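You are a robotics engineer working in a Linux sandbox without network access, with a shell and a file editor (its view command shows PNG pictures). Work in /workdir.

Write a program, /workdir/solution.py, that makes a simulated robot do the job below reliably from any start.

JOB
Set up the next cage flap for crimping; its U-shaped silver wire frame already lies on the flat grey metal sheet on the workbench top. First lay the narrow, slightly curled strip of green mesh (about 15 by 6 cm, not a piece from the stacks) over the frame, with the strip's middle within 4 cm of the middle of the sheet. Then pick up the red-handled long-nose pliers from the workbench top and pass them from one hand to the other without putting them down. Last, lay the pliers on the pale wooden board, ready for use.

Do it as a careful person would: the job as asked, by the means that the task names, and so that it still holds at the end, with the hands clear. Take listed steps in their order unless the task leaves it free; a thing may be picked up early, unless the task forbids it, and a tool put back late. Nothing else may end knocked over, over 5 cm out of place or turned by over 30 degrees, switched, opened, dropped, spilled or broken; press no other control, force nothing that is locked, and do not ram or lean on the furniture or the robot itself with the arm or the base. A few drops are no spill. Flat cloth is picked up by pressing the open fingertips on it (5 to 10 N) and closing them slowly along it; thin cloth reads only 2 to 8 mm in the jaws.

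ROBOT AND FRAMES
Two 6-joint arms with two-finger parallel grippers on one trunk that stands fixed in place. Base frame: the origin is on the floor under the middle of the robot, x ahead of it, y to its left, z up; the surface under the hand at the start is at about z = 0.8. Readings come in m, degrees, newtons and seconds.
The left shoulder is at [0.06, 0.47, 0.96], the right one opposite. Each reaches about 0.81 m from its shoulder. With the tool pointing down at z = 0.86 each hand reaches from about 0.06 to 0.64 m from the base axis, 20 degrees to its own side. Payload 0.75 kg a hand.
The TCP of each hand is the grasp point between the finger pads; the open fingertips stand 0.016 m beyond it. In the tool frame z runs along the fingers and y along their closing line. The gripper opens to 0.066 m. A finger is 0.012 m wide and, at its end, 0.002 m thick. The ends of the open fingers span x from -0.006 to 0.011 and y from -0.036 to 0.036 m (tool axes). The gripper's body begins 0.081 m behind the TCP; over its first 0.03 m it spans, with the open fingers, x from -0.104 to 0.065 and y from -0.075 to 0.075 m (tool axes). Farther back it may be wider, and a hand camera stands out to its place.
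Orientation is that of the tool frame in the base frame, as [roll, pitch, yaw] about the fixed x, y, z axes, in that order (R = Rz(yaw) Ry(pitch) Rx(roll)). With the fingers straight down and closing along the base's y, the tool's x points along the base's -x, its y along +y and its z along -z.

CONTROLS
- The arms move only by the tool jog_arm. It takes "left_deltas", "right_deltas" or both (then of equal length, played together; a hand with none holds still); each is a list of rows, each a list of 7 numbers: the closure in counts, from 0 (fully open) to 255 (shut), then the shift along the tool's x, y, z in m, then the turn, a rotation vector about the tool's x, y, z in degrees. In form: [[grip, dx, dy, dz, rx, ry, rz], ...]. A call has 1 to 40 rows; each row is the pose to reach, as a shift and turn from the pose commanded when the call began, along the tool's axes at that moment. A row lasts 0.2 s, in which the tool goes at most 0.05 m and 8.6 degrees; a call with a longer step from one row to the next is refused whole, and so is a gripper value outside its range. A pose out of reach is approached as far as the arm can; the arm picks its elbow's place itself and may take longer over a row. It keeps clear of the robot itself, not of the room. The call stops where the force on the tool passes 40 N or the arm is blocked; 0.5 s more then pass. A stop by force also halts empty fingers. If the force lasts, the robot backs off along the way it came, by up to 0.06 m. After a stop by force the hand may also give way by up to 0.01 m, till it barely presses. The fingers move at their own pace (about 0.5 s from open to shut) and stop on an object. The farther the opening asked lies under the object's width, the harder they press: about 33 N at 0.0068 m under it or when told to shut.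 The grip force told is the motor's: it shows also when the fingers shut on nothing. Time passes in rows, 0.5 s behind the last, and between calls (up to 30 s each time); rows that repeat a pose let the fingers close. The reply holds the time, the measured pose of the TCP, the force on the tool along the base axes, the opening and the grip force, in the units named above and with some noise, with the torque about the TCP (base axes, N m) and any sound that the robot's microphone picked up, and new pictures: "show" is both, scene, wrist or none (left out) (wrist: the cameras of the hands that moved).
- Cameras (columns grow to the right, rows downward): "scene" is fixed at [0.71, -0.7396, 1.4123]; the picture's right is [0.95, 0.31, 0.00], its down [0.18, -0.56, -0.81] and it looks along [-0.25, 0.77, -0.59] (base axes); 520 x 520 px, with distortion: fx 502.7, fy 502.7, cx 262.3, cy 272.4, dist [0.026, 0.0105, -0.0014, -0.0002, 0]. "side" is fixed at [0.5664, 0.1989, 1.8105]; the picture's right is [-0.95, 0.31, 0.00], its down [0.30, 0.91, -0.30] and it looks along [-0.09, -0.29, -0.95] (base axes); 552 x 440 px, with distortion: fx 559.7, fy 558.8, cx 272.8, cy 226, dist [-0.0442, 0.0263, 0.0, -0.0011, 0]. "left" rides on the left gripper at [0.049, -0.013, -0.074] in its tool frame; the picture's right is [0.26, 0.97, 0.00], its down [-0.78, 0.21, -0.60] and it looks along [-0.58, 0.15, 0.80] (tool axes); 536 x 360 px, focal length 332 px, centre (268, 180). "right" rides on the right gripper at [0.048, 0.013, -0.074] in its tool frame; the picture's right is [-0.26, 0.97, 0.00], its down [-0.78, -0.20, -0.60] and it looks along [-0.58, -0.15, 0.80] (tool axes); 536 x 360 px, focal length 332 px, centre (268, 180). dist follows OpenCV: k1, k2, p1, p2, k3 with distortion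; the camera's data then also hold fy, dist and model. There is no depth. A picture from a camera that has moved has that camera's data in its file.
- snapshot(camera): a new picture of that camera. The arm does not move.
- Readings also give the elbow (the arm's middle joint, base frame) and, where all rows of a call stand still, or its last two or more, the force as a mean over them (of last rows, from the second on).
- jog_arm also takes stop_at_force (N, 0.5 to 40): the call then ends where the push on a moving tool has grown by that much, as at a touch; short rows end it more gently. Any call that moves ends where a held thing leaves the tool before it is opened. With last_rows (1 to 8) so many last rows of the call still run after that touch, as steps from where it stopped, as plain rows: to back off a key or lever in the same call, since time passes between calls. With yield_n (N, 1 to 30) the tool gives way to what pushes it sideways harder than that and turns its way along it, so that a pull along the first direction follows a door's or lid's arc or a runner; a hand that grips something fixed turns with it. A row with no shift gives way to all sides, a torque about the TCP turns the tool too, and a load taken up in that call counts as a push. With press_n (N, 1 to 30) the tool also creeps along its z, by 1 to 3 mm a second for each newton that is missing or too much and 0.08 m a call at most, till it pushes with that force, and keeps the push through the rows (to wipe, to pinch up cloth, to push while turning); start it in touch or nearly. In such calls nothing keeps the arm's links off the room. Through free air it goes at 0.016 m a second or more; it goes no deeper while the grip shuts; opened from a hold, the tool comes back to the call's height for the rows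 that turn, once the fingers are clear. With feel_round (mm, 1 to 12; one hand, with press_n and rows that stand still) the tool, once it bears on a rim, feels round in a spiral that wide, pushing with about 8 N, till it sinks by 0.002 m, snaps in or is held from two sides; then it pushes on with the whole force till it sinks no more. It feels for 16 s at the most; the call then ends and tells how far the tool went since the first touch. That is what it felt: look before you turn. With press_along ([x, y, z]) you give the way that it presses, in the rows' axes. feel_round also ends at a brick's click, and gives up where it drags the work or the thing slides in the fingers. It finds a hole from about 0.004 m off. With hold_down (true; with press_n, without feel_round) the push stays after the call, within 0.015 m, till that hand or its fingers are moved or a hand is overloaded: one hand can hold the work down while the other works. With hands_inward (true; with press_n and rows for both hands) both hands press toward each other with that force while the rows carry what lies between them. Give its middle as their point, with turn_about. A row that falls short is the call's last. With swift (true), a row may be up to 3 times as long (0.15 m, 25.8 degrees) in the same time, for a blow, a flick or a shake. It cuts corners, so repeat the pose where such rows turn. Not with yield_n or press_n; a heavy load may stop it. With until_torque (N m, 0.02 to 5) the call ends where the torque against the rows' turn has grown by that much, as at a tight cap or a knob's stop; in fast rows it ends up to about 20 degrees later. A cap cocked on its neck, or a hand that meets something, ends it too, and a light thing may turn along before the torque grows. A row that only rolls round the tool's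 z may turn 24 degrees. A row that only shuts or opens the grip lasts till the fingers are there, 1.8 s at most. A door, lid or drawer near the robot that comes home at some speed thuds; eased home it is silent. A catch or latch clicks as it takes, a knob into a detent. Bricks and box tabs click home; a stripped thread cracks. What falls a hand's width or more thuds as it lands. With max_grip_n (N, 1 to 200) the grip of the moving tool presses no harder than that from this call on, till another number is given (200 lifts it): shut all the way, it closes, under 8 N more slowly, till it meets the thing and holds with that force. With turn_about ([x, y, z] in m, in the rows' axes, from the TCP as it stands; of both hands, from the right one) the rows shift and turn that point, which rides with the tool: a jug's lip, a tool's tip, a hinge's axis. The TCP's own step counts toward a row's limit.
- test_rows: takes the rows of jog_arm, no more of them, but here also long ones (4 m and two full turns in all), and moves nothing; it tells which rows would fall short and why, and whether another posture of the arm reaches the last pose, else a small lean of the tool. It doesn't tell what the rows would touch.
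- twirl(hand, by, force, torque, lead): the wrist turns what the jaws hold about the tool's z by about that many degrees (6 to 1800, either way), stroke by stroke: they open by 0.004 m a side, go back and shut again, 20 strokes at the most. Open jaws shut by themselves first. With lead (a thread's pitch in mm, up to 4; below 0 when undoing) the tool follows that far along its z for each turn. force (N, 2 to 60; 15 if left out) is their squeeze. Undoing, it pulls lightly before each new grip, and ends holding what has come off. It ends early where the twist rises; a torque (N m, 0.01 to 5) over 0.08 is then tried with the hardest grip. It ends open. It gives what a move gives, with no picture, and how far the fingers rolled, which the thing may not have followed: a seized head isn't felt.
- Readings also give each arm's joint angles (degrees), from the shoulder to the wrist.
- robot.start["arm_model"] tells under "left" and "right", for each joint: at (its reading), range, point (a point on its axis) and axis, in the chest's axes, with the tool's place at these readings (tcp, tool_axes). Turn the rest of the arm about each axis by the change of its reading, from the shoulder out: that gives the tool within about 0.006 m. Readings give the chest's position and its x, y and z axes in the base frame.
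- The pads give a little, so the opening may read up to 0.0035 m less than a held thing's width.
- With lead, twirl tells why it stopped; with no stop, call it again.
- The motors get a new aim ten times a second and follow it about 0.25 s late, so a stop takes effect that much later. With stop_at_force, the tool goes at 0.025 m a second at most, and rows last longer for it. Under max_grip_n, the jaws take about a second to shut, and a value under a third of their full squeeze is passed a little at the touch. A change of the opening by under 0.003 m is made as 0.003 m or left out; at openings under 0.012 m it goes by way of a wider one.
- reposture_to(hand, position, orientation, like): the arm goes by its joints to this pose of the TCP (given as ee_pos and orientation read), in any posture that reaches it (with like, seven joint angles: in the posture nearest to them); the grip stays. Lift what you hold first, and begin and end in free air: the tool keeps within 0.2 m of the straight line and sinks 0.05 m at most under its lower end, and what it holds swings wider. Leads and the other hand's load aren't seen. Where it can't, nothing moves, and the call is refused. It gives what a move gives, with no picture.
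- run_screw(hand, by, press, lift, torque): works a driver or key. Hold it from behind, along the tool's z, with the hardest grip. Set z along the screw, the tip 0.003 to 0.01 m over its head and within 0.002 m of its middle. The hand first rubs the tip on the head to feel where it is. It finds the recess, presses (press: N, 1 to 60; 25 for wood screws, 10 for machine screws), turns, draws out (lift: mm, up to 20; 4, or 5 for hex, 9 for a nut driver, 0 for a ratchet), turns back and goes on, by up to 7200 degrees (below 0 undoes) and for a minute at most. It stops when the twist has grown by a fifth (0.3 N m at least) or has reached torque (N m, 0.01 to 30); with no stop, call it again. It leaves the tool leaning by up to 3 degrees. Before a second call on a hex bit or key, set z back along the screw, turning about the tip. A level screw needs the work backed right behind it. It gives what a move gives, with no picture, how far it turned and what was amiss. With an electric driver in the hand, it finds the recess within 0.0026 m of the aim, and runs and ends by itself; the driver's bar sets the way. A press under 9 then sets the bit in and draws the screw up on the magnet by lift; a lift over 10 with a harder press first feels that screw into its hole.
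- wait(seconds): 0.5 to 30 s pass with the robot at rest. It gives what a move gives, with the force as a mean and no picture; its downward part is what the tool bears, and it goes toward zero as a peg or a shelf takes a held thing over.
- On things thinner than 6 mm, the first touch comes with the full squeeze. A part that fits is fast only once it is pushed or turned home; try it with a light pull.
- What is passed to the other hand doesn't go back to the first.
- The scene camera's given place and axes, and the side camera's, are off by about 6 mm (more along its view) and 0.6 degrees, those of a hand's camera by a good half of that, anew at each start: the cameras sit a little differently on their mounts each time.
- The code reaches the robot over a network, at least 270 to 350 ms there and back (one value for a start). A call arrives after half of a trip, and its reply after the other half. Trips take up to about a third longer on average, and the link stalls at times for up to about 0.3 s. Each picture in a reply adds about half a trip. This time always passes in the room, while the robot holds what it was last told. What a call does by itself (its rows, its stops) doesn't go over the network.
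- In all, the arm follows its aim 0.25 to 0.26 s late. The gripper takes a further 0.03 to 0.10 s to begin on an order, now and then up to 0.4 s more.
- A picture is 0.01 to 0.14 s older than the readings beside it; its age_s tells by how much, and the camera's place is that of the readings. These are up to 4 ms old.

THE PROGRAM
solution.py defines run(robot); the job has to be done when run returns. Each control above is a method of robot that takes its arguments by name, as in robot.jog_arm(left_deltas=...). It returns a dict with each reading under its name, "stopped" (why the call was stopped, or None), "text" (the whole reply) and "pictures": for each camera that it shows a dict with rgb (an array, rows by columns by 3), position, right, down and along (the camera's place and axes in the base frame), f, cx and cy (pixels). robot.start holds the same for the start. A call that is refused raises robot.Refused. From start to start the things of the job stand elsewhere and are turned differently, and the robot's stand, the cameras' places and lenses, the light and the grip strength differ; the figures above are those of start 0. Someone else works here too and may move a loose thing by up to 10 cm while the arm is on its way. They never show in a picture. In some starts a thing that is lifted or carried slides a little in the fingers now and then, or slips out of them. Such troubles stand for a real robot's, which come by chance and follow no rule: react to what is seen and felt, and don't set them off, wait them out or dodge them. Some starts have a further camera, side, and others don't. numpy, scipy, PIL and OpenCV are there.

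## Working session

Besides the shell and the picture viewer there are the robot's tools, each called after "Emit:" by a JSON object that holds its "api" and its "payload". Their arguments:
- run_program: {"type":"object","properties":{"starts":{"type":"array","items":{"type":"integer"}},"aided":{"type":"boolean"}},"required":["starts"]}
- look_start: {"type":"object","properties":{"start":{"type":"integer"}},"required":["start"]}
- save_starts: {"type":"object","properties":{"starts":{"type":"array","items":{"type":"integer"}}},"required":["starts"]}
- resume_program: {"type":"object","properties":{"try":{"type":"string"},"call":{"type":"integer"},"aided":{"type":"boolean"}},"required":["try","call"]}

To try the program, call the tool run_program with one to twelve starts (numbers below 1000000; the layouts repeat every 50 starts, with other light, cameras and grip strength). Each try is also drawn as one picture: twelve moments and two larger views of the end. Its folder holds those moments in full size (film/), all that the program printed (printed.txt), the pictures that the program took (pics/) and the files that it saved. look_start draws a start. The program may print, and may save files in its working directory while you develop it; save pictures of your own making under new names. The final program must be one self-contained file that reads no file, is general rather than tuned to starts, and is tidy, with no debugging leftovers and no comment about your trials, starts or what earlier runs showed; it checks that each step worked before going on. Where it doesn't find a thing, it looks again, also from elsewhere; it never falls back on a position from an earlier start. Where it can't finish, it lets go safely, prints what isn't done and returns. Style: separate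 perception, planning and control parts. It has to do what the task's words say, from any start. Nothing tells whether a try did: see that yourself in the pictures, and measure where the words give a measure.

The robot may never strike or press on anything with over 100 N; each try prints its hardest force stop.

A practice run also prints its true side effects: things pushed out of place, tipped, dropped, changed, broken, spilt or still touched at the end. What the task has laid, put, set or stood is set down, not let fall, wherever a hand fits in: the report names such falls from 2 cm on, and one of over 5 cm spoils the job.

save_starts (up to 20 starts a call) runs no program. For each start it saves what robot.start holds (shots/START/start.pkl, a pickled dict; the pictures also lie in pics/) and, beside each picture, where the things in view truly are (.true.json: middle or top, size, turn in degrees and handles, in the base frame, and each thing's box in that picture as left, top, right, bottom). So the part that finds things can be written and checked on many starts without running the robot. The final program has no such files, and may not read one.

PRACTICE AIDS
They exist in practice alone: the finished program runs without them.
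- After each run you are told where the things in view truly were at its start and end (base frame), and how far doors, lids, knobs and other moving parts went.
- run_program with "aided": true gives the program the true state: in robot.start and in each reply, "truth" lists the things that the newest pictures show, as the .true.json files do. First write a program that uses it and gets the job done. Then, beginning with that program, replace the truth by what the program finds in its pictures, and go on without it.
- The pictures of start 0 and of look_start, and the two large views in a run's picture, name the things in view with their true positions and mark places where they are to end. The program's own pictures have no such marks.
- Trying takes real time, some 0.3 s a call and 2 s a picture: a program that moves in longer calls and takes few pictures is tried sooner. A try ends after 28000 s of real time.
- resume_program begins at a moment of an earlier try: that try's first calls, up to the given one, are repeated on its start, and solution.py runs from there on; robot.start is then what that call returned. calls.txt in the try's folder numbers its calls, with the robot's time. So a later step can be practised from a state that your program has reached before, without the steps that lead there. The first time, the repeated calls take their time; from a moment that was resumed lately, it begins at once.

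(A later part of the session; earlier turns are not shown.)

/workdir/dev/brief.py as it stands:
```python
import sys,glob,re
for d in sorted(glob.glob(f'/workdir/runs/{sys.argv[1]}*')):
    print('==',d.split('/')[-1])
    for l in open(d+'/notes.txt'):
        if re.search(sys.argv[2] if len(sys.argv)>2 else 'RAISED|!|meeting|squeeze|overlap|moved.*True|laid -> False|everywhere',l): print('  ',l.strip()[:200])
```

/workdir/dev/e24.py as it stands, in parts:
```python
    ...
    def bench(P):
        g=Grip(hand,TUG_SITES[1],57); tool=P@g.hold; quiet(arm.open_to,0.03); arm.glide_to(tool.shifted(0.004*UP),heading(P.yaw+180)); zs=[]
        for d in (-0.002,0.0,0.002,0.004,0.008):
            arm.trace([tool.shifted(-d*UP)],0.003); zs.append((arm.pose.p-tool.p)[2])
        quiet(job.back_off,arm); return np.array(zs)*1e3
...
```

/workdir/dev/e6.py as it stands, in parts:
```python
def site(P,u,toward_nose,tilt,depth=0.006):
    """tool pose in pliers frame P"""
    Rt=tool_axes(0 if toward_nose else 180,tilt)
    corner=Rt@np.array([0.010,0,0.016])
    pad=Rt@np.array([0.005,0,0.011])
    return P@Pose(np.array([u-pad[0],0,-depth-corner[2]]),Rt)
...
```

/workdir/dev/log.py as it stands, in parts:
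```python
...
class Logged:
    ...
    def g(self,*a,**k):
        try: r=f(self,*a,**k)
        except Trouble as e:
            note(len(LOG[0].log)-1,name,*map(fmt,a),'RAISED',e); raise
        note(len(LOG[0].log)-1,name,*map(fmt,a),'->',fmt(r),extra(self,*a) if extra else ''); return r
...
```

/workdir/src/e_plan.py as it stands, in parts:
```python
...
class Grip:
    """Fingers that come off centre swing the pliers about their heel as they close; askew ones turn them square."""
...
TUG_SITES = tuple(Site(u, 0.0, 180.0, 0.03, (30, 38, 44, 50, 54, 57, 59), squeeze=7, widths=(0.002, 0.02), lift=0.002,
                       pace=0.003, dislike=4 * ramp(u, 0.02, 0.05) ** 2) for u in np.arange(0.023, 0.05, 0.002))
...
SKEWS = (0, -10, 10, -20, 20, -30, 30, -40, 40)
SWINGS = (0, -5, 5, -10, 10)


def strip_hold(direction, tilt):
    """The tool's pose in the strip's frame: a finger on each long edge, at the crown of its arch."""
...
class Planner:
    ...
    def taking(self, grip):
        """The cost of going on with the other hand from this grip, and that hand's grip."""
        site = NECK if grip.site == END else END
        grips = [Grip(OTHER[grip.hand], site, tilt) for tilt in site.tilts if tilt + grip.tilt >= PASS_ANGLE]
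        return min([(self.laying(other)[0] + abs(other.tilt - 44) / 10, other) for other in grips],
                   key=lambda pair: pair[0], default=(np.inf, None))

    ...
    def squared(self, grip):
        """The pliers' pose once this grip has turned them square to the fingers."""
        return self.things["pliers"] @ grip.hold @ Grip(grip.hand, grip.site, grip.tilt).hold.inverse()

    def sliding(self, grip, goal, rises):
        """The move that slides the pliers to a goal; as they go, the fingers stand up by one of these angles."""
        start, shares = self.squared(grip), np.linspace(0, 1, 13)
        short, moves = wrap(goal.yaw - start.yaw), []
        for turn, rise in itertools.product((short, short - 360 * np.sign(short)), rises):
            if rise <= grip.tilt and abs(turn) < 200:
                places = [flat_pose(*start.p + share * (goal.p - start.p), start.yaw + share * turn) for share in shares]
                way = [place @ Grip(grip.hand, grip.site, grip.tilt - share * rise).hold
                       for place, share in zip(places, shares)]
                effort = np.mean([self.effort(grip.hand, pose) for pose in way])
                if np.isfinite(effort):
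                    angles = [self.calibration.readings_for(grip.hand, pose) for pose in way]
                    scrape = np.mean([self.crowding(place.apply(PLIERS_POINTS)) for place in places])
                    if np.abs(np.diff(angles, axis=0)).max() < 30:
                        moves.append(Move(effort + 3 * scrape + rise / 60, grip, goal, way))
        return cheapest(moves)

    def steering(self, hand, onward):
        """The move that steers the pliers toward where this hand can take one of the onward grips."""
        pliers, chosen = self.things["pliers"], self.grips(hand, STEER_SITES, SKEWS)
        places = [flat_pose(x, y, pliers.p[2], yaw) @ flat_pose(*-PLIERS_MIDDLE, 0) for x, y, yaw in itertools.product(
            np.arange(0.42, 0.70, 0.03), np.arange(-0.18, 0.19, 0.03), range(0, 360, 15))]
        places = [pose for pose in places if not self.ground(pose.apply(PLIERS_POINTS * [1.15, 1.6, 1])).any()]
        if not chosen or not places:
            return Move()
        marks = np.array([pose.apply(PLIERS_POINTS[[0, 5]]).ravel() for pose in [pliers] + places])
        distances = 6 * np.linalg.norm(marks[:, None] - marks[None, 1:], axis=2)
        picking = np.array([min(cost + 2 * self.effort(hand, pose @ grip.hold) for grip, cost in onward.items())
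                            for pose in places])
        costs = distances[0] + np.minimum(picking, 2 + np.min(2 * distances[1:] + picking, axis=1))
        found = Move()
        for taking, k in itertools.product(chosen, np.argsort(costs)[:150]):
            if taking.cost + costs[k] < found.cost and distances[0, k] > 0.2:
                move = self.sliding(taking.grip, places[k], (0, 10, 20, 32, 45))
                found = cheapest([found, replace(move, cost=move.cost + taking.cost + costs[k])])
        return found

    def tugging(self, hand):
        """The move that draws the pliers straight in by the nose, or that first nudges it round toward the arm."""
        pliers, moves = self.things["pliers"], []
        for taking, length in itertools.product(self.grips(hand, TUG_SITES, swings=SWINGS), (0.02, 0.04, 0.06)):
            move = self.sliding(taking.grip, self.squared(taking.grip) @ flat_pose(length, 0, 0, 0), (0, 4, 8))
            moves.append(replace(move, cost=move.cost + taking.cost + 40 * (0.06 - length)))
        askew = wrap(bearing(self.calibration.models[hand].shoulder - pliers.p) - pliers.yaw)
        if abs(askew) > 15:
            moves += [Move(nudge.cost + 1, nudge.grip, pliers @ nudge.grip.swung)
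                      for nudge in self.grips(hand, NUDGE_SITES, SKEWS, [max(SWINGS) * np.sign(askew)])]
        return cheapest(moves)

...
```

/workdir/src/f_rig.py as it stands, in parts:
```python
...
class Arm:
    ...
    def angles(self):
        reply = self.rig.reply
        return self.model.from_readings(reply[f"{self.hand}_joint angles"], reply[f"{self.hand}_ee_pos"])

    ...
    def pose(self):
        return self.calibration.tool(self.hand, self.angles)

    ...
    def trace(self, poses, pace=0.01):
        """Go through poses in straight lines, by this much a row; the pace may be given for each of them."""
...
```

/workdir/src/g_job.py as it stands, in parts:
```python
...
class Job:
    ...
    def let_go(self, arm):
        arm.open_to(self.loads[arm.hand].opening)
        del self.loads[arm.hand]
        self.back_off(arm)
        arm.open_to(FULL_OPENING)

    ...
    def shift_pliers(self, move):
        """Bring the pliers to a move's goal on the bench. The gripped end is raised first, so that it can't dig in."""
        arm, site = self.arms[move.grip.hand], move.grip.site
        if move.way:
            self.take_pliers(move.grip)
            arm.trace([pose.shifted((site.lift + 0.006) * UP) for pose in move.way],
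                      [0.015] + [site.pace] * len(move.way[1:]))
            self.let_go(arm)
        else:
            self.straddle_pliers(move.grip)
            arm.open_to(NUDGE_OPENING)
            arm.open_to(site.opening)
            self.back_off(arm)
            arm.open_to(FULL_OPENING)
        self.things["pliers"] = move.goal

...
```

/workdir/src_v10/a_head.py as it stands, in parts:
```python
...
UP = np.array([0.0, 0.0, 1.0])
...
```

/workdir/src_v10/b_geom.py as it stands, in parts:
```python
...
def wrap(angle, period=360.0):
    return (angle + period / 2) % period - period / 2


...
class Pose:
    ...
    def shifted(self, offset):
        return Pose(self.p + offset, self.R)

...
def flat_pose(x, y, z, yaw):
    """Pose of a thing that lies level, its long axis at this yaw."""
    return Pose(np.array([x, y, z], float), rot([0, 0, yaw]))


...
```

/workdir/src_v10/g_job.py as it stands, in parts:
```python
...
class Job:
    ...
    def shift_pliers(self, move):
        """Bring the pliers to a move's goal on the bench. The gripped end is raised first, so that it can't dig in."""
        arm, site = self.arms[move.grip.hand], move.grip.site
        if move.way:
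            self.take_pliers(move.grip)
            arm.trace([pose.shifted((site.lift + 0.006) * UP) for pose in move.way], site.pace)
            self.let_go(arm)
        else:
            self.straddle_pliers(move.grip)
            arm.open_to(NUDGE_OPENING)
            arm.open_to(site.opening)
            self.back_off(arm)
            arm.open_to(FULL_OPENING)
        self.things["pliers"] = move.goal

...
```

```bash
cd /workdir; cp src_v10/f_rig.py src_v10/g_job.py src/; python3 - <<'E'
s=open('src/e_plan.py').read()
s=s.replace('''        """The move that slides the pliers to a goal; as they go, the fingers stand up by one of these angles."""
        start, shares = self.squared(grip), np.linspace(0, 1, 13)
        short, moves = wrap(goal.yaw - start.yaw), []
''','''        """The move that slides the pliers to a goal; each rise is a way for the fingers to stand up as they go."""
        start, moves = self.squared(grip), []
        short = wrap(goal.yaw - start.yaw)
''')
s=s.replace('''            if rise <= grip.tilt and abs(turn) < 200:
                places = [flat_pose(*start.p + share * (goal.p - start.p), start.yaw + share * turn) for share in shares]
                way = [place @ Grip(grip.hand, grip.site, grip.tilt - share * rise).hold
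                       for place, share in zip(places, shares)]
''','''            if rise[-1] <= grip.tilt and abs(turn) < 200:
                places = [flat_pose(*start.p + share * (goal.p - start.p), start.yaw + share * turn) for share in SHARES]
                way = [(place @ Grip(grip.hand, grip.site, tilt).hold).shifted((grip.site.lift + SLIDE_CLEARANCE) * UP)
                       for place, tilt in zip(places, grip.tilt - rise)]
''')
s=s.replace("3 * scrape + rise / 60","3 * scrape + rise[-1] / 60")
s=s.replace("places[k], (0, 10, 20, 32, 45))","places[k], np.outer((0, 10, 20, 32, 45), SHARES))")
s=s.replace('''        """The move that draws the pliers straight in by the nose, or that first nudges it round toward the arm."""
''','''        """The move that draws the pliers straight in by the nose, or that first nudges it round toward the arm.

        The fingers start by standing up a little: a stretched arm that starts by folding reads its friction as a blow.
        """
''')
s=s.replace('''            move = self.sliding(taking.grip, self.squared(taking.grip) @ flat_pose(length, 0, 0, 0), (0, 4, 8))
''','''            goal = self.squared(taking.grip) @ flat_pose(length, 0, 0, 0)
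            move = self.sliding(taking.grip, goal, [np.minimum(1 + 510 * length * SHARES, 8.7)])
''')
s=s.replace("SWINGS = (0, -5, 5, -10, 10)\n","SWINGS = (0, -5, 5, -10, 10)\nSHARES = np.linspace(0, 1, 13)\nSLIDE_CLEARANCE = 0.006\n")
open('src/e_plan.py','w').write(s)
s=open('src/g_job.py').read()
s=s.replace('''        """Bring the pliers to a move's goal on the bench. The gripped end is raised first, so that it can't dig in."""''','''        """Slide or nudge the pliers to a move's goal on the bench."""''')
s=s.replace('''            arm.trace([pose.shifted((site.lift + 0.006) * UP) for pose in move.way], site.pace)
            self.let_go(arm)
''','''            try:
                arm.trace(move.way, site.pace)
            finally:
                self.let_go(arm)
''')
open('src/g_job.py','w').write(s)
s=open('/workdir/dev/plan.py').read()
s=s.replace("if 0:","if way and g.site in TUG_SITES:")
open('/workdir/dev/plan.py','w').write(s)
E
dev/mk.sh; python3 dev/plan.py "[11,17,22]"; grep -n "def search" -A22 src/d_see.py
```

```text
11 sr | l 27 t57 k0 s10 e31 p15 c12.8 ->6cm +10 t48
[[-12.2 -12.5 -13.2 -13.6 -13.8 -15.6 -17.2 -18.7 -20.1 -21.4 -22.6 -23.8 -24.9 -25.9]
 [ 31.1  29.9  29.7  29.1  28.2  31.7  35.   38.   40.8  43.4  45.9  48.2  50.5  52.7]
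 [ 15.1  17.5  20.7  24.2  27.8  26.1  24.5  23.   21.6  20.3  19.1  18.   16.9  15.9]]
 | l 11 t44 k0 s0 e40 p27 c4.0 ->7cm +11 t34 | l NECK t44 k0.0 s0 e43 p32 c1.4 || t44 lay 1.3 e36 m26 RIGHT .....XX. board [0.35, 0.24] 82 3s
17 sr | r 43 t57 k0 s5 e28 p16 c14.8 ->6cm +5 t48
[[-10.7 -10.9 -11.5 -11.9 -12.  -14.  -15.8 -17.4 -18.9 -20.3 -21.6 -22.8 -23.9 -25. ]
 [ 27.9  26.5  26.2  25.6  24.5  28.5  32.1  35.4  38.4  41.2  43.8  46.2  48.6  50.8]
 [ 16.1  18.6  22.   25.6  29.3  27.3  25.5  23.9  22.4  21.   19.7  18.5  17.3  16.2]]
 | r 11 t50 k0 s0 e37 p20 c4.6 ->8cm -17 t40 | r NECK t44 k0.0 s0 e42 p26 c1.1 || t44 lay 0.9 e99 m44 2s
22 sr | r 35 t57 k0 s0 e28 p18 c13.2 ->6cm +0 t48
[[-10.8 -11.  -11.6 -12.  -12.2 -14.2 -15.9 -17.5 -18.9 -20.3 -21.6 -22.8 -23.9 -25. ]
 [ 28.1  26.8  26.5  25.9  24.9  28.8  32.4  35.6  38.5  41.2  43.8  46.2  48.6  50.8]
 [ 17.8  20.   23.2  26.5  30.1  28.2  26.5  25.   23.6  22.3  21.1  20.   19.   18. ]]
 | r 11 t44 k0 s0 e32 p31 c4.5 ->7cm -26 t44 | r NECK t44 k0.0 s0 e42 p26 c1.4 || t44 lay 1.3 e130 m26 2s
153:    def search(self, sights, near=None, reach=0.15):
154-        """The best pose on the whole bench, or within reach of a place, and its score."""
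155-        if near is None:
156-            near, reach = np.mean(BENCH_AREA, axis=1), np.ptp(BENCH_AREA, axis=1) / 2
157-        frame = flat_pose(near[0], near[1], BENCH_Z + self.height, 0.0)
158-        pose, _ = self.match(sights, frame, reach, 0.0015, np.arange(0.0, self.period, 7.5))
159-        return self.match(sights, pose, 0.012, 0.0015, np.arange(-6.0, 6.1, 1.0))
160-
161-
162-def lattice(us, vs):
163-    return np.array(list(itertools.product(us, vs)))
164-
165-
166-def block(size, spacing=0.002):
167-    """Points that fill a rectangle about the origin."""
168-    return lattice(*(np.linspace(-side / 2, side / 2, int(side / spacing) + 1) for side in size))
169-
170-
171-def slab_pattern(cue, height, size, rim, enough):
172-    around = block(size + 2 * rim)
173-    return Pattern(cue, height, block(size - 0.002), around[np.any(np.abs(around) > size / 2 + 0.001, axis=1)], enough)
174-
175-
```

```bash
cd /workdir; sed -i 's/np.minimum(1 + 510 \* length \* SHARES, 8.7)/np.minimum(1 + 490 * length * SHARES, 8.3)/' src/e_plan.py; dev/mk.sh; python3 dev/plan.py "[17]"
```

```text
17 sr | r 43 t57 k0 s5 e28 p16 c14.8 ->6cm +5 t49
[[-10.7 -10.9 -11.5 -12.  -12.3 -14.3 -16.  -17.6 -19.1 -20.4 -21.7 -22.9 -24.  -25.1]
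 [ 27.9  26.5  26.4  26.   25.3  29.3  32.8  36.   38.9  41.7  44.3  46.7  49.   51.3]
 [ 16.1  18.6  21.8  25.1  28.5  26.4  24.7  23.1  21.6  20.2  18.9  17.7  16.5  15.4]]
 | r 11 t50 k0 s0 e37 p20 c4.6 ->8cm -17 t40 | r NECK t44 k0.0 s0 e42 p26 c1.1 || t44 lay 0.9 e99 m44 2s
```

Emit:
{"api": "run_program", "payload": {"starts": [517,567,617,667,717,767]}}

```text
start 517: the program ran to its end; ended at 352 s after 153 calls; force stops 1, the hardest at 40 N; side effects: none; picture: runs/078_start517/film.png
truly, at the start (base frame, m): curled fifteen by six centimetre mesh panel middle [0.356, -0.019, 0.807], turned 34.0 degrees; zinc sheet middle [0.46, -0.23, 0.801], turned -90.0 degrees; long-nose pliers middle [0.738, 0.008, 0.807], turned -153.0 degrees; cage base board middle [0.43, 0.15, 0.807], turned 0.0 degrees; wire frame middle [0.501, -0.209, 0.803], turned -90.0 degrees; bottle cap middle [0.639, -0.431, 0.995], turned -70.0 degrees; water bottle middle [0.639, -0.431, 0.899], turned -70.0 degrees
truly, at the end (base frame, m): curled fifteen by six centimetre mesh panel middle [0.453, -0.218, 0.81], turned 0.0 degrees; zinc sheet middle [0.46, -0.23, 0.801], turned -90.0 degrees; long-nose pliers middle [0.433, 0.146, 0.822], turned 0.0 degrees; cage base board middle [0.43, 0.15, 0.807], turned 0.0 degrees; wire frame middle [0.501, -0.209, 0.803], turned -90.0 degrees; long-nose pliers handle middle [0.413, 0.169, 0.822], turned to 0.4 degrees (shut 0.0, open 30.0); bottle cap middle [0.639, -0.431, 0.995], turned -70.0 degrees
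truly, parts that move: long-nose pliers handle turns from 0 (shut) to 30 (open) degrees: 0 at the start, 0 to 0.4 on the way, 0.4 at the end; row of wire tips turns from 0 (shut) to 120 (open) degrees: -0 at the start, -0 to -0 on the way, -0 at the end; row of wire tips turns from 0 (shut) to 120 (open) degrees: -0 at the start, -0 to -0 on the way, -0 at the end; row of wire tips turns from 0 (shut) to 120 (open) degrees: -0 at the start, -0 to -0 on the way, -0 at the end; row of wire tips turns from 0 (shut) to 120 (open) degrees: -0 at the start, -0 to -0 on the way, -0 at the end; row of wire tips turns from 0 (shut) to 120 (open) degrees: -0 at the start, -0 to -0 on the way, -0 at the end; row of wire tips turns from 0 (shut) to 120 (open) degrees: -0 at the start, -0 to -0 on the way, -0 at the end; row of wire tips turns from 0 (shut) to 120 (open) degrees: -0 at the start, -0 to -0 on the way, -0 at the end
Trying again: the right hand was stopped: stopped in row 16 (right hand): the force on the tool passed its limit at 40 N (the readings are from after the stop); the commanded pose is now the measured one.
Done: the strip lies over the frame, and the pliers changed hands and lie on the board.

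start 567: the program ran to its end; ended at 356 s after 160 calls; force stops 1, the hardest at 40 N; side effects: none; picture: runs/078_start567/film.png
truly, at the start (base frame, m): curled fifteen by six centimetre mesh panel middle [0.356, -0.019, 0.807], turned 34.0 degrees; zinc sheet middle [0.46, -0.23, 0.801], turned -90.0 degrees; long-nose pliers middle [0.738, 0.008, 0.807], turned -153.0 degrees; cage base board middle [0.43, 0.15, 0.807], turned 0.0 degrees; wire frame middle [0.501, -0.209, 0.803], turned -90.0 degrees; bottle cap middle [0.639, -0.431, 0.995], turned -70.0 degrees; water bottle middle [0.639, -0.431, 0.899], turned -70.0 degrees
truly, at the end (base frame, m): curled fifteen by six centimetre mesh panel middle [0.451, -0.22, 0.81], turned 0.0 degrees; zinc sheet middle [0.46, -0.23, 0.801], turned -90.0 degrees; long-nose pliers middle [0.433, 0.141, 0.822], turned -1.0 degrees; cage base board middle [0.43, 0.15, 0.807], turned 0.0 degrees; wire frame middle [0.501, -0.209, 0.803], turned -90.0 degrees; long-nose pliers handle middle [0.412, 0.165, 0.822], turned to 0.5 degrees (shut 0.0, open 30.0); bottle cap middle [0.639, -0.431, 0.995], turned -70.0 degrees
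truly, parts that move: long-nose pliers handle turns from 0 (shut) to 30 (open) degrees: 0 at the start, 0 to 0.7 on the way, 0.5 at the end; row of wire tips turns from 0 (shut) to 120 (open) degrees: -0 at the start, -0 to -0 on the way, -0 at the end; row of wire tips turns from 0 (shut) to 120 (open) degrees: -0 at the start, -0 to -0 on the way, -0 at the end; row of wire tips turns from 0 (shut) to 120 (open) degrees: -0 at the start, -0 to -0 on the way, -0 at the end; row of wire tips turns from 0 (shut) to 120 (open) degrees: 0 at the start, 0 to 0 on the way, 0 at the end; row of wire tips turns from 0 (shut) to 120 (open) degrees: -0 at the start, -0 to -0 on the way, -0 at the end; row of wire tips turns from 0 (shut) to 120 (open) degrees: -0 at the start, -0 to -0 on the way, -0 at the end; row of wire tips turns from 0 (shut) to 120 (open) degrees: -0 at the start, -0 to -0 on the way, -0 at the end
Trying again: the right hand was stopped: stopped in row 16 (right hand): the force on the tool passed its limit at 40 N (the readings are from after the stop); the commanded pose is now the measured one.
Done: the strip lies over the frame, and the pliers changed hands and lie on the board.

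start 617: the program ran to its end; ended at 294 s after 131 calls; force stops 0; side effects: none; picture: runs/078_start617/film.png
truly, at the start (base frame, m): curled fifteen by six centimetre mesh panel middle [0.356, -0.019, 0.807], turned 34.0 degrees; zinc sheet middle [0.46, -0.23, 0.801], turned -90.0 degrees; long-nose pliers middle [0.738, 0.008, 0.807], turned -153.0 degrees; cage base board middle [0.43, 0.15, 0.807], turned 0.0 degrees; wire frame middle [0.501, -0.209, 0.803], turned -90.0 degrees; bottle cap middle [0.639, -0.431, 0.995], turned -70.0 degrees
truly, at the end (base frame, m): curled fifteen by six centimetre mesh panel middle [0.454, -0.217, 0.81], turned -1.0 degrees; zinc sheet middle [0.46, -0.23, 0.801], turned -90.0 degrees; long-nose pliers middle [0.432, 0.144, 0.822], turned 0.0 degrees; cage base board middle [0.43, 0.15, 0.807], turned 0.0 degrees; wire frame middle [0.502, -0.208, 0.803], turned -90.0 degrees; long-nose pliers handle middle [0.411, 0.167, 0.822], turned to 0.0 degrees (shut 0.0, open 30.0); bottle cap middle [0.639, -0.431, 0.995], turned -70.0 degrees
truly, parts that move: long-nose pliers handle turns from 0 (shut) to 30 (open) degrees: 0 at the start, 0 to 0.1 on the way, 0 at the end; row of wire tips turns from 0 (shut) to 120 (open) degrees: -0 at the start, -0 to -0 on the way, -0 at the end; row of wire tips turns from 0 (shut) to 120 (open) degrees: -0 at the start, -0 to -0 on the way, -0 at the end; row of wire tips turns from 0 (shut) to 120 (open) degrees: -0 at the start, -0 to -0 on the way, -0 at the end; row of wire tips turns from 0 (shut) to 120 (open) degrees: -0 at the start, -0 to -0 on the way, -0 at the end; row of wire tips turns from 0 (shut) to 120 (open) degrees: -0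 at the start, -0 to -0 on the way, -0 at the end; row of wire tips turns from 0 (shut) to 120 (open) degrees: -0 at the start, -0 to -0 on the way, -0 at the end; row of wire tips turns from 0 (shut) to 120 (open) degrees: -0 at the start, -0 to -0 on the way, -0 at the end
Done: the strip lies over the frame, and the pliers changed hands and lie on the board.

start 667: the program ran to its end; ended at 344 s after 152 calls; force stops 1, the hardest at 40 N; side effects: none; picture: runs/078_start667/film.png
truly, at the start (base frame, m): curled fifteen by six centimetre mesh panel middle [0.356, -0.019, 0.807], turned 34.0 degrees; zinc sheet middle [0.46, -0.23, 0.801], turned -90.0 degrees; long-nose pliers middle [0.738, 0.008, 0.807], turned -153.0 degrees; cage base board middle [0.43, 0.15, 0.807], turned 0.0 degrees; wire frame middle [0.501, -0.209, 0.803], turned -90.0 degrees; bottle cap middle [0.639, -0.431, 0.995], turned -70.0 degrees; water bottle middle [0.639, -0.431, 0.899], turned -70.0 degrees
truly, at the end (base frame, m): curled fifteen by six centimetre mesh panel middle [0.456, -0.219, 0.81], turned 0.0 degrees; zinc sheet middle [0.46, -0.23, 0.801], turned -90.0 degrees; long-nose pliers middle [0.433, 0.143, 0.822], turned -1.0 degrees; cage base board middle [0.43, 0.147, 0.807], turned 1.0 degrees; wire frame middle [0.501, -0.209, 0.803], turned -90.0 degrees; long-nose pliers handle middle [0.412, 0.167, 0.822], turned to 0.1 degrees (shut 0.0, open 30.0); bottle cap middle [0.639, -0.431, 0.995], turned -70.0 degrees
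truly, parts that move: row of wire tips turns from 0 (shut) to 120 (open) degrees: -0 at the start, -0 to -0 on the way, -0 at the end; row of wire tips turns from 0 (shut) to 120 (open) degrees: -0 at the start, -0 to -0 on the way, -0 at the end; long-nose pliers handle turns from 0 (shut) to 30 (open) degrees: 0 at the start, 0 to 0.1 on the way, 0.1 at the end; row of wire tips turns from 0 (shut) to 120 (open) degrees: -0 at the start, -0 to -0 on the way, -0 at the end; row of wire tips turns from 0 (shut) to 120 (open) degrees: -0 at the start, -0 to -0 on the way, -0 at the end; row of wire tips turns from 0 (shut) to 120 (open) degrees: -0 at the start, -0 to -0 on the way, -0 at the end; row of wire tips turns from 0 (shut) to 120 (open) degrees: -0 at the start, -0 to -0 on the way, -0 at the end; row of wire tips turns from 0 (shut) to 120 (open) degrees: -0 at the start, -0 to -0 on the way, -0 at the end
Trying again: the right hand was stopped: stopped in row 16 (right hand): the force on the tool passed its limit at 40 N (the readings are from after the stop); the commanded pose is now the measured one.
Done: the strip lies over the frame, and the pliers changed hands and lie on the board.

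start 717: the program ran to its end; ended at 300 s after 129 calls; force stops 0; side effects: none; picture: runs/078_start717/film.png
truly, at the start (base frame, m): curled fifteen by six centimetre mesh panel middle [0.356, -0.019, 0.807], turned 34.0 degrees; zinc sheet middle [0.46, -0.23, 0.801], turned -90.0 degrees; long-nose pliers middle [0.738, 0.008, 0.807], turned -153.0 degrees; cage base board middle [0.43, 0.15, 0.807], turned 0.0 degrees; wire frame middle [0.501, -0.209, 0.803], turned -90.0 degrees
truly, at the end (base frame, m): curled fifteen by six centimetre mesh panel middle [0.45, -0.22, 0.81], turned 0.0 degrees; zinc sheet middle [0.46, -0.23, 0.801], turned -90.0 degrees; long-nose pliers middle [0.431, 0.141, 0.822], turned 0.0 degrees; cage base board middle [0.43, 0.148, 0.807], turned 0.0 degrees; wire frame middle [0.501, -0.209, 0.803], turned -90.0 degrees; long-nose pliers handle middle [0.411, 0.165, 0.822], turned to 0.4 degrees (shut 0.0, open 30.0); bottle cap middle [0.639, -0.431, 0.995], turned -70.0 degrees
truly, parts that move: long-nose pliers handle turns from 0 (shut) to 30 (open) degrees: 0 at the start, 0 to 0.4 on the way, 0.4 at the end; row of wire tips turns from 0 (shut) to 120 (open) degrees: -0 at the start, -0 to -0 on the way, -0 at the end; row of wire tips turns from 0 (shut) to 120 (open) degrees: -0 at the start, -0 to -0 on the way, -0 at the end; row of wire tips turns from 0 (shut) to 120 (open) degrees: -0 at the start, -0 to -0 on the way, -0 at the end; row of wire tips turns from 0 (shut) to 120 (open) degrees: -0 at the start, -0 to -0 on the way, -0 at the end; row of wire tips turns from 0 (shut) to 120 (open) degrees: -0 at the start, -0 to -0 on the way, -0 at the end; row of wire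 tips turns from 0 (shut) to 120 (open) degrees: -0 at the start, -0 to -0 on the way, -0 at the end; row of wire tips turns from 0 (shut) to 120 (open) degrees: -0 at the start, -0 to -0 on the way, -0 at the end
Done: the strip lies over the frame, and the pliers changed hands and lie on the board.

start 767: the program ran to its end; ended at 304 s after 134 calls; force stops 0; side effects: none; picture: runs/078_start767/film.png
truly, at the start (base frame, m): curled fifteen by six centimetre mesh panel middle [0.356, -0.019, 0.807], turned 34.0 degrees; zinc sheet middle [0.46, -0.23, 0.801], turned -90.0 degrees; long-nose pliers middle [0.738, 0.008, 0.807], turned -153.0 degrees; cage base board middle [0.43, 0.15, 0.807], turned 0.0 degrees; wire frame middle [0.501, -0.209, 0.803], turned -90.0 degrees; bottle cap middle [0.639, -0.431, 0.995], turned -70.0 degrees; water bottle middle [0.639, -0.431, 0.899], turned -70.0 degrees
truly, at the end (base frame, m): curled fifteen by six centimetre mesh panel middle [0.448, -0.22, 0.81], turned 0.0 degrees; zinc sheet middle [0.46, -0.23, 0.801], turned -90.0 degrees; long-nose pliers middle [0.433, 0.145, 0.822], turned -1.0 degrees; cage base board middle [0.43, 0.15, 0.807], turned 0.0 degrees; wire frame middle [0.501, -0.209, 0.803], turned -90.0 degrees; long-nose pliers handle middle [0.413, 0.169, 0.822], turned to 0.3 degrees (shut 0.0, open 30.0); bottle cap middle [0.639, -0.431, 0.995], turned -70.0 degrees
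truly, parts that move: long-nose pliers handle turns from 0 (shut) to 30 (open) degrees: 0 at the start, 0 to 0.4 on the way, 0.3 at the end; row of wire tips turns from 0 (shut) to 120 (open) degrees: -0 at the start, -0 to -0 on the way, -0 at the end; row of wire tips turns from 0 (shut) to 120 (open) degrees: -0 at the start, -0 to -0 on the way, -0 at the end; row of wire tips turns from 0 (shut) to 120 (open) degrees: -0 at the start, -0 to -0 on the way, -0 at the end; row of wire tips turns from 0 (shut) to 120 (open) degrees: -0 at the start, -0 to -0 on the way, -0 at the end; row of wire tips turns from 0 (shut) to 120 (open) degrees: -0 at the start, -0 to -0 on the way, -0 at the end; row of wire tips turns from 0 (shut) to 120 (open) degrees: -0 at the start, -0 to -0 on the way, -0 at the end; row of wire tips turns from 0 (shut) to 120 (open) degrees: -0 at the start, -0 to -0 on the way, -0 at the end
Done: the strip lies over the frame, and the pliers changed hands and lie on the board.
```

```bash
cd /workdir; python3 dev/brief.py 078 'RAISED|last_look.*Move [1-9][0-9]|squeeze (7|1)|trace .1[23]. ' | cut -c1-130
```

```text
== 078_start517
   59 last_look [r (0.037, 0.0) t59 k0 s0] . -> Move 14.0 [r (0.037, 0.0) t57 k0 s5] (0.667,-0.045,0.807 y-148 t0)
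   67 squeeze 7 -> None w9.6 z817.9
   68 trace [13] 0.003 RAISED the right hand was stopped: stopped in row 16 (right hand): the force on the tool passed its limit a
   77 last_look [r (0.027, 0.0) t57 k0 s0] . -> Move 12.4 [r (0.027, 0.0) t57 k0 s0] (0.653,-0.050,0.807 y-148 t0)
   85 squeeze 7 -> None w13.6 z818.8
   86 trace [13] 0.003 -> None err [-8.6 -1.3 -1.1] dz 7.2 0.9 F [23.4, 15.2, -7.6] e51 p14
   101 squeeze 14 -> None w14.8 z820.4
   102 trace [13] 0.008 -> None err [-3.3  2.3  0.4] dz 2.0 0.8 F [16.4, 15.7, -8.5] e61 p37
== 078_start567
   62 last_look [r (0.039, 0.0) t57 k0 s5] . -> Move 14.3 [r (0.039, 0.0) t57 k0 s5] (0.669,-0.046,0.807 y-147 t0)
   70 squeeze 7 -> None w9.6 z818.3
   71 trace [13] 0.003 RAISED the right hand was stopped: stopped in row 16 (right hand): the force on the tool passed its limit a
   80 last_look [r (0.039, 0.0) t57 k0 s0] . -> Move 13.8 [r (0.037, 0.0) t57 k0 s0] (0.669,-0.048,0.807 y-145 t0)
   88 squeeze 7 -> None w10.6 z820.0
   89 trace [13] 0.003 -> None err [-6.3  1.6 -2.4] dz 6.4 1.0 F [23.9, 15.3, -7.7] e51 p13
   104 squeeze 14 -> None w15.2 z821.1
   105 trace [13] 0.008 -> None err [0.3 3.3 0.8] dz -0.8 1.1 F [17.0, 15.5, -9.4] e61 p37
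== 078_start617
   58 last_look [r (0.039, 0.0) t57 k0 s5] . -> Move 14.2 [r (0.039, 0.0) t57 k0 s5] (0.668,-0.046,0.807 y-147 t0)
   66 squeeze 7 -> None w9.3 z818.8
   67 trace [13] 0.003 -> None err [-4.4 -0.1 -0.8] dz 3.8 0.2 F [22.5, 16.8, -9.3] e51 p14
   82 squeeze 14 -> None w15.0 z818.9
   83 trace [13] 0.008 -> None err [-2.6  2.8 -0.2] dz 2.2 0.7 F [16.3, 15.4, -10.2] e64 p36
== 078_start667
   60 last_look [r (0.039, 0.0) t57 k0 s5] . -> Move 14.2 [r (0.039, 0.0) t57 k0 s5] (0.668,-0.046,0.807 y-147 t0)
   68 squeeze 7 -> None w9.1 z818.9
   69 trace [13] 0.003 RAISED the right hand was stopped: stopped in row 16 (right hand): the force on the tool passed its limit a
   78 last_look [r (0.029, 0.0) t54 k0 s0] . -> Move 12.1 [r (0.029, 0.0) t54 k0 s0] (0.655,-0.057,0.807 y-146 t0)
   86 squeeze 7 -> None w12.6 z820.6
   87 trace [13] 0.003 -> None err [-3.7  2.4 -1.5] dz 3.7 0.6 F [24.4, 15.8, -7.5] e51 p18
   102 squeeze 14 -> None w15.0 z819.9
   103 trace [13] 0.008 -> None err [-4.5  1.9 -1.1] dz 4.0 0.6 F [17.2, 16.1, -8.9] e60 p38
== 078_start717
   57 last_look [r (0.039, 0.0) t57 k0 s5] . -> Move 14.1 [r (0.039, 0.0) t59 k0 s0] (0.663,-0.035,0.807 y-152 t0)
   65 squeeze 7 -> None w9.6 z819.2
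   66 trace [13] 0.003 -> None err [-4.2 -0.7 -1.2] dz 4.0 0.6 F [18.6, 17.0, -10.9] e52 p14
   81 squeeze 14 -> None w15.0 z820.5
   82 trace [13] 0.008 -> None err [-4.3  3.3 -2.1] dz 4.6 1.1 F [16.7, 15.0, -8.9] e65 p36
== 078_start767
   60 last_look [r (0.037, 0.0) t59 k0 s5] . -> Move 14.1 [r (0.039, 0.0) t59 k0 s0] (0.663,-0.035,0.807 y-152 t0)
   68 squeeze 7 -> None w10.1 z817.6
   69 trace [13] 0.003 -> None err [-3.1 -1.2 -0.6] dz 2.8 0.6 F [18.8, 17.3, -9.6] e52 p14
   84 squeeze 14 -> None w15.0 z819.3
   85 trace [13] 0.008 -> None err [-1.3  2.3  0.4] dz 0.7 0.6 F [14.9, 15.1, -10.7] e65 p36
```

```bash
cd /workdir; rm -rf src_v11; cp -r src src_v11; cat src/c_calib.py
```

```text
# ======================================================================================
# Perception: where the hands and cameras truly are, from the seams between the planks
# ======================================================================================

PLANK_WIDTH = 0.10
FULL_OPENING = 0.066
TIP_OUTLINE = np.array([[0.0107, 0.0344, 0.0073], [0.0078, 0.034, 0.016], [-0.0028, 0.034, 0.016],
                        [-0.0045, 0.034, 0.0052]])


def bench_grid(x_range, y_range, step, z=BENCH_Z):
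    """Points of a level grid: rows run along x, columns along y."""
    step_x, step_y = np.broadcast_to(step, 2)
    x, y = np.meshgrid(np.arange(*x_range, step_x), np.arange(*y_range, step_y), indexing="ij")
    return np.stack([x, y, np.full_like(x, z)], axis=-1)


def seam_points(view):
    """Bench points that lie on a thin pale line with wood on both sides."""
    x, y, z = view.pose.p
    if z - BENCH_Z > 0.45:
        grid = bench_grid((0.2, 0.9), (-0.5, 0.5), (0.002, 0.001))
    else:
        span = np.clip(3.5 * (z - BENCH_Z), 0.3, 0.6)
        grid = bench_grid((x - span, x + span), (y - span, y + span), (0.002, 0.001))
    side = 6
    seen = view.sample(np.ones(view.rgb.shape[:2], np.float32), grid) > 0.99
    seen = cv2.erode(seen.astype(np.uint8), np.ones((3, 2 * side + 5), np.uint8)) > 0
    top = cv2.GaussianBlur(view.sample(view.rgb, grid).astype(np.float32), (0, 0), 1.0)
    log = np.log(top + 8)
    green, warmth = log[..., 1], log[..., 0] - log[..., 2]
    ridge = green - np.maximum(np.roll(green, side, 1), np.roll(green, -side, 1))
    wooden = np.minimum(np.roll(warmth, side, 1), np.roll(warmth, -side, 1)) > 0.12
    crest = (green >= np.roll(green, 1, 1)) & (green > np.roll(green, -1, 1))
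    i, j = np.nonzero(seen & wooden & crest & (ridge > 0.15) & (warmth > 0.03))
    offsets = np.arange(-side, side + 1)
    profile = top[i[:, None], np.clip(j[:, None] + offsets, 0, top.shape[1] - 1), 1]
    base = np.maximum(profile[:, :1], profile[:, -1:])
    weight = np.clip(profile - 0.7 * base - 0.3 * profile[:, side:side + 1], 0, None)
    return grid[i, j, :2] + np.outer(0.001 * (weight @ offsets) / (weight.sum(1) + 1e-9), [0, 1])


def find_seams(view):
    """Each seam in the picture, best first, as the camera's rays to two points of it."""
    points, seams = seam_points(view), []
    while len(points) >= 20 and len(seams) < 10:
        x, y = points[:, 0] - view.pose.p[0], points[:, 1] - view.pose.p[1]
        votes, line = 0, None
        for slope in np.arange(-0.3, 0.3, 0.005):
            counts = np.bincount(np.round((y - slope * x + 3.0) / 0.001).astype(int))
            counts = np.convolve(counts, np.ones(3), "same")
            if counts.max() > votes:
                votes, line = counts.max(), (slope, counts.argmax() * 0.001 - 3.0)
        if votes < 20:
            break
        for width in (0.002, 0.0015):
            miss = np.abs(y - np.polyval(line, x))
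            line = np.polyfit(x[miss < width], y[miss < width], 1)
        ends = np.percentile(x[miss < width], [10, 90])
        rays = np.c_[ends, np.polyval(line, ends), [BENCH_Z - view.pose.p[2]] * 2] @ view.pose.R
        seams.append(rays / np.linalg.norm(rays, axis=1, keepdims=True))
        points = points[miss > 0.008]
    return seams


def tip_outline(side):
    """Outline of a fully open finger's end in the tool frame; side is the sign of its y."""
    return TIP_OUTLINE * [1, side, 1]


def find_tip(shade, outline):
    """By how many pixels a fingertip lies off its expected outline, in a picture of log brightness."""
    reach, total = 28, 0.0
    shifts = np.mgrid[-reach:reach:0.5, -reach:reach:0.5].astype(np.float32)
    for a, b in zip(outline[:-1], outline[1:]):
        normal = np.array([b[1] - a[1], a[0] - b[0]]) / np.linalg.norm(b - a)
        normal *= np.sign(normal @ (a + b - 2 * outline.mean(axis=0)))
        edge = sum(side * cv2.remap(shade, shifts[1] + np.float32(u), shifts[0] + np.float32(v), cv2.INTER_LINEAR)
                   for side in (1, -1) for u, v in np.linspace(a, b, 10)[1:-1] + 1.2 * side * normal)
        total = total + np.sqrt(np.maximum(edge / 8, 0))
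    row, column = np.unravel_index(np.argmax(total), total.shape)
    return shifts[::-1, row, column] if total[row, column] > 1.2 else None


class Calibration:
    """Estimates each arm's joint offsets, sag and camera seat from the seams and the fingertips.

    The seams run along x, one plank apart. The state holds where one of them lies and, for each
    hand, six joint offsets, six sag factors, and a turn and a shift of the camera in the tool frame.
    """

    HAND_SPREAD = np.r_[1.2, 1.2, 1.2, 3.0, 3.0, 3.0, 0.0, 0.7, 1.5, 1.5, 1.5, 0.0,
                        [0.4] * 3, [0.0035] * 3] + 1e-6
    HAND_JITTER = np.r_[[0.15] * 3, [0.0006] * 3]
    FIXED_JITTER = np.r_[[0.7] * 3, [0.008] * 3]
    RAY_NOISE = 0.002
    TIP_NOISE = 0.8

    def __init__(self, start, models):
        self.models = models
        self.mounts = {}
        for hand in HANDS:
            read = Pose(np.array(start[f"{hand}_ee_pos"]), Rotation.from_euler(
                "xyz", start[f"{hand}_orientation"], degrees=True).as_matrix())
            self.mounts[hand] = read.inverse() @ View(start["pictures"][hand]).pose
        self.slots = {"left": slice(1, 19), "right": slice(19, 37)}
        self.spread = np.r_[1.0, self.HAND_SPREAD, self.HAND_SPREAD]
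        self.state = np.zeros(37)
        self.covariance = np.diag(self.spread ** 2)
        self.shots, self.tips = [], []

    def offsets(self, hand, angles):
        """True minus read joint angles, and each joint's lever for the hand's weight."""
        tool, axes, points = self.models[hand].chain(angles)
        levers = np.sum(np.cross(tool.p - points, -UP) * axes, axis=1)
        own = self.state[self.slots[hand]]
        return own[:6] + own[6:12] * levers, levers

    def tool(self, hand, angles):
        return self.models[hand].pose(angles + self.offsets(hand, angles)[0])

    def readings_for(self, hand, pose):
        """The angles that the joints read when the tool truly has this pose."""
        true = self.models[hand].solve(pose)
        return true - self.offsets(hand, true)[0]

    def mount(self, hand):
        own, given = self.state[self.slots[hand]], self.mounts[hand]
        return Pose(given.p + own[15:18], rot(own[12:15]) @ given.R)

    def camera(self, hand, angles):
        """The camera's pose, and how its turn and its shift from the seams depend on the state."""
        offsets, levers = self.offsets(hand, angles)
        tool, axes, points = self.models[hand].chain(angles + offsets)
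        pose = tool @ self.mount(hand)
        joints = np.vstack([axes.T, np.radians(np.cross(axes, pose.p - points)).T])
        jacobian = np.zeros((6, len(self.state)))
        jacobian[4, 0] = -1.0
        jacobian[:, self.slots[hand]] = np.hstack([joints, joints * levers, np.kron(np.eye(2), tool.R)])
        return pose, jacobian

    def misses(self, pose, seams):
        """Angles (rad) by which rays miss their seams, and their slopes in the camera's turn and shift."""
        values, slopes = [], []
        for rays, index in seams:
            to_seam = np.array([0.0, self.state[0] + index * PLANK_WIDTH - pose.p[1], BENCH_Z - pose.p[2]])
            normal = np.cross([1.0, 0.0, 0.0], to_seam) / np.linalg.norm(to_seam)
            for ray in rays @ pose.R.T:
                values.append(normal @ ray)
                slopes.append(np.r_[np.radians(np.cross(ray, normal)),
                                    normal * (to_seam @ ray) / (to_seam @ to_seam)])
        return np.array(values), np.array(slopes)

    def adjust(self, pose, doubt, seams):
        """The likeliest camera pose for these numbered seams, and its chi-square."""
        change, moved, cost = np.zeros(6), pose, 0.0
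        for _ in range(3 if seams else 0):
            values, slopes = self.misses(moved, seams)
            surprise = slopes @ change - values
            noise = slopes @ doubt @ slopes.T + self.RAY_NOISE ** 2 * np.eye(len(values))
            weighted = np.linalg.solve(noise, surprise)
            change, cost = doubt @ slopes.T @ weighted, surprise @ weighted
            moved = Pose(pose.p + change[3:], rot(change[:3]) @ pose.R)
        return moved, cost

    @staticmethod
    def seam_y(pose, rays):
        directions = rays @ pose.R.T
        return np.mean(pose.p[1] + directions[:, 1] * (BENCH_Z - pose.p[2]) / directions[:, 2])

    def number(self, pose, doubt, found):
        """Give the found lines their seam numbers and drop those that are no seams."""
        best_score, best = 0.0, []
        for skip, slip in itertools.product((0, 1), (0, -1, 1)):
            taken, moved, cost = [], pose, 0.0
            for rays in found[skip:]:
                index = round((self.seam_y(moved, rays) - self.state[0]) / PLANK_WIDTH)
                trial = taken + [(rays, index + (0 if taken else slip))]
                trial_pose, trial_cost = self.adjust(pose, doubt, trial)
                if trial_cost < cost + 14:
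                    taken, moved, cost = trial, trial_pose, trial_cost
            if 15 * len(taken) - cost > best_score:
                best_score, best = 15 * len(taken) - cost, taken
        return best

    def tip_miss(self, hand, picture, point, pixel):
        """By how much a point of the tool misses its pixel, and how that depends on the state."""
        mount, design = self.mount(hand), np.zeros((2, len(self.state)))
        miss = View(picture, mount).project(point) - pixel
        for k, step in enumerate(1e-5 * np.eye(6)):
            moved = View(picture, Pose(mount.p + step[3:], rot(step[:3]) @ mount.R))
            design[:, self.slots[hand].start + 12 + k] = (moved.project(point) - pixel - miss) / 1e-5
        return miss, design

    def refit(self):
        for _ in range(2):
            normal = np.diag(self.spread ** -2.0)
            pull = -normal @ self.state
            for hand, angles, seams in self.shots:
                pose, jacobian = self.camera(hand, angles)
                values, slopes = self.misses(pose, seams)
                noise = (slopes * self.HAND_JITTER ** 2) @ slopes.T + self.RAY_NOISE ** 2 * np.eye(len(values))
                design = slopes @ jacobian
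                normal += design.T @ np.linalg.solve(noise, design)
                pull -= design.T @ np.linalg.solve(noise, values)
            for hand, picture, point, pixel in self.tips:
                miss, design = self.tip_miss(hand, picture, point, pixel)
                normal += design.T @ design / self.TIP_NOISE ** 2
                pull -= design.T @ miss / self.TIP_NOISE ** 2
            self.covariance = np.linalg.inv(normal)
            self.state += self.covariance @ pull

    def learn(self, hand, angles, picture):
        """Take in a hand camera's picture, made with the hand free in the air."""
        pose, jacobian = self.camera(hand, angles)
        found = find_seams(View(picture, pose))
        if found and not self.shots:
            self.state[0] = self.seam_y(pose, found[0])
        doubt = jacobian @ self.covariance @ jacobian.T + np.diag(self.HAND_JITTER ** 2)
        seams = self.number(pose, doubt, found)
        if seams:
            self.shots.append((hand, angles, seams))
            self.refit()

    def learn_tips(self, hand, pictures):
        """Take in where the open fingertips are; the mean of several pictures blurs all else away."""
        shade = np.mean([np.log(p["rgb"].mean(axis=2, dtype=np.float32) + 8) for p in pictures], axis=0)
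        shade = cv2.GaussianBlur(shade, (0, 0), 0.8)
        for _ in range(2):
            view = View(pictures[0], self.mount(hand))
            self.tips = [tip for tip in self.tips if tip[0] != hand]
            for side in (1, -1):
                shift = find_tip(shade, view.project(tip_outline(side)))
                middle = tip_outline(side)[1:3].mean(axis=0)
                if shift is not None:
                    self.tips.append((hand, pictures[0], middle, view.project(middle) + shift))
            self.refit()

    def fixed_view(self, picture):
        """A fixed camera's view, its pose set right by the seams."""
        view, doubt = View(picture), np.diag(self.FIXED_JITTER ** 2)
        if not self.shots:
            return view
        seams = self.number(view.pose, doubt, find_seams(view))
        return View(picture, self.adjust(view.pose, doubt, seams)[0])
```

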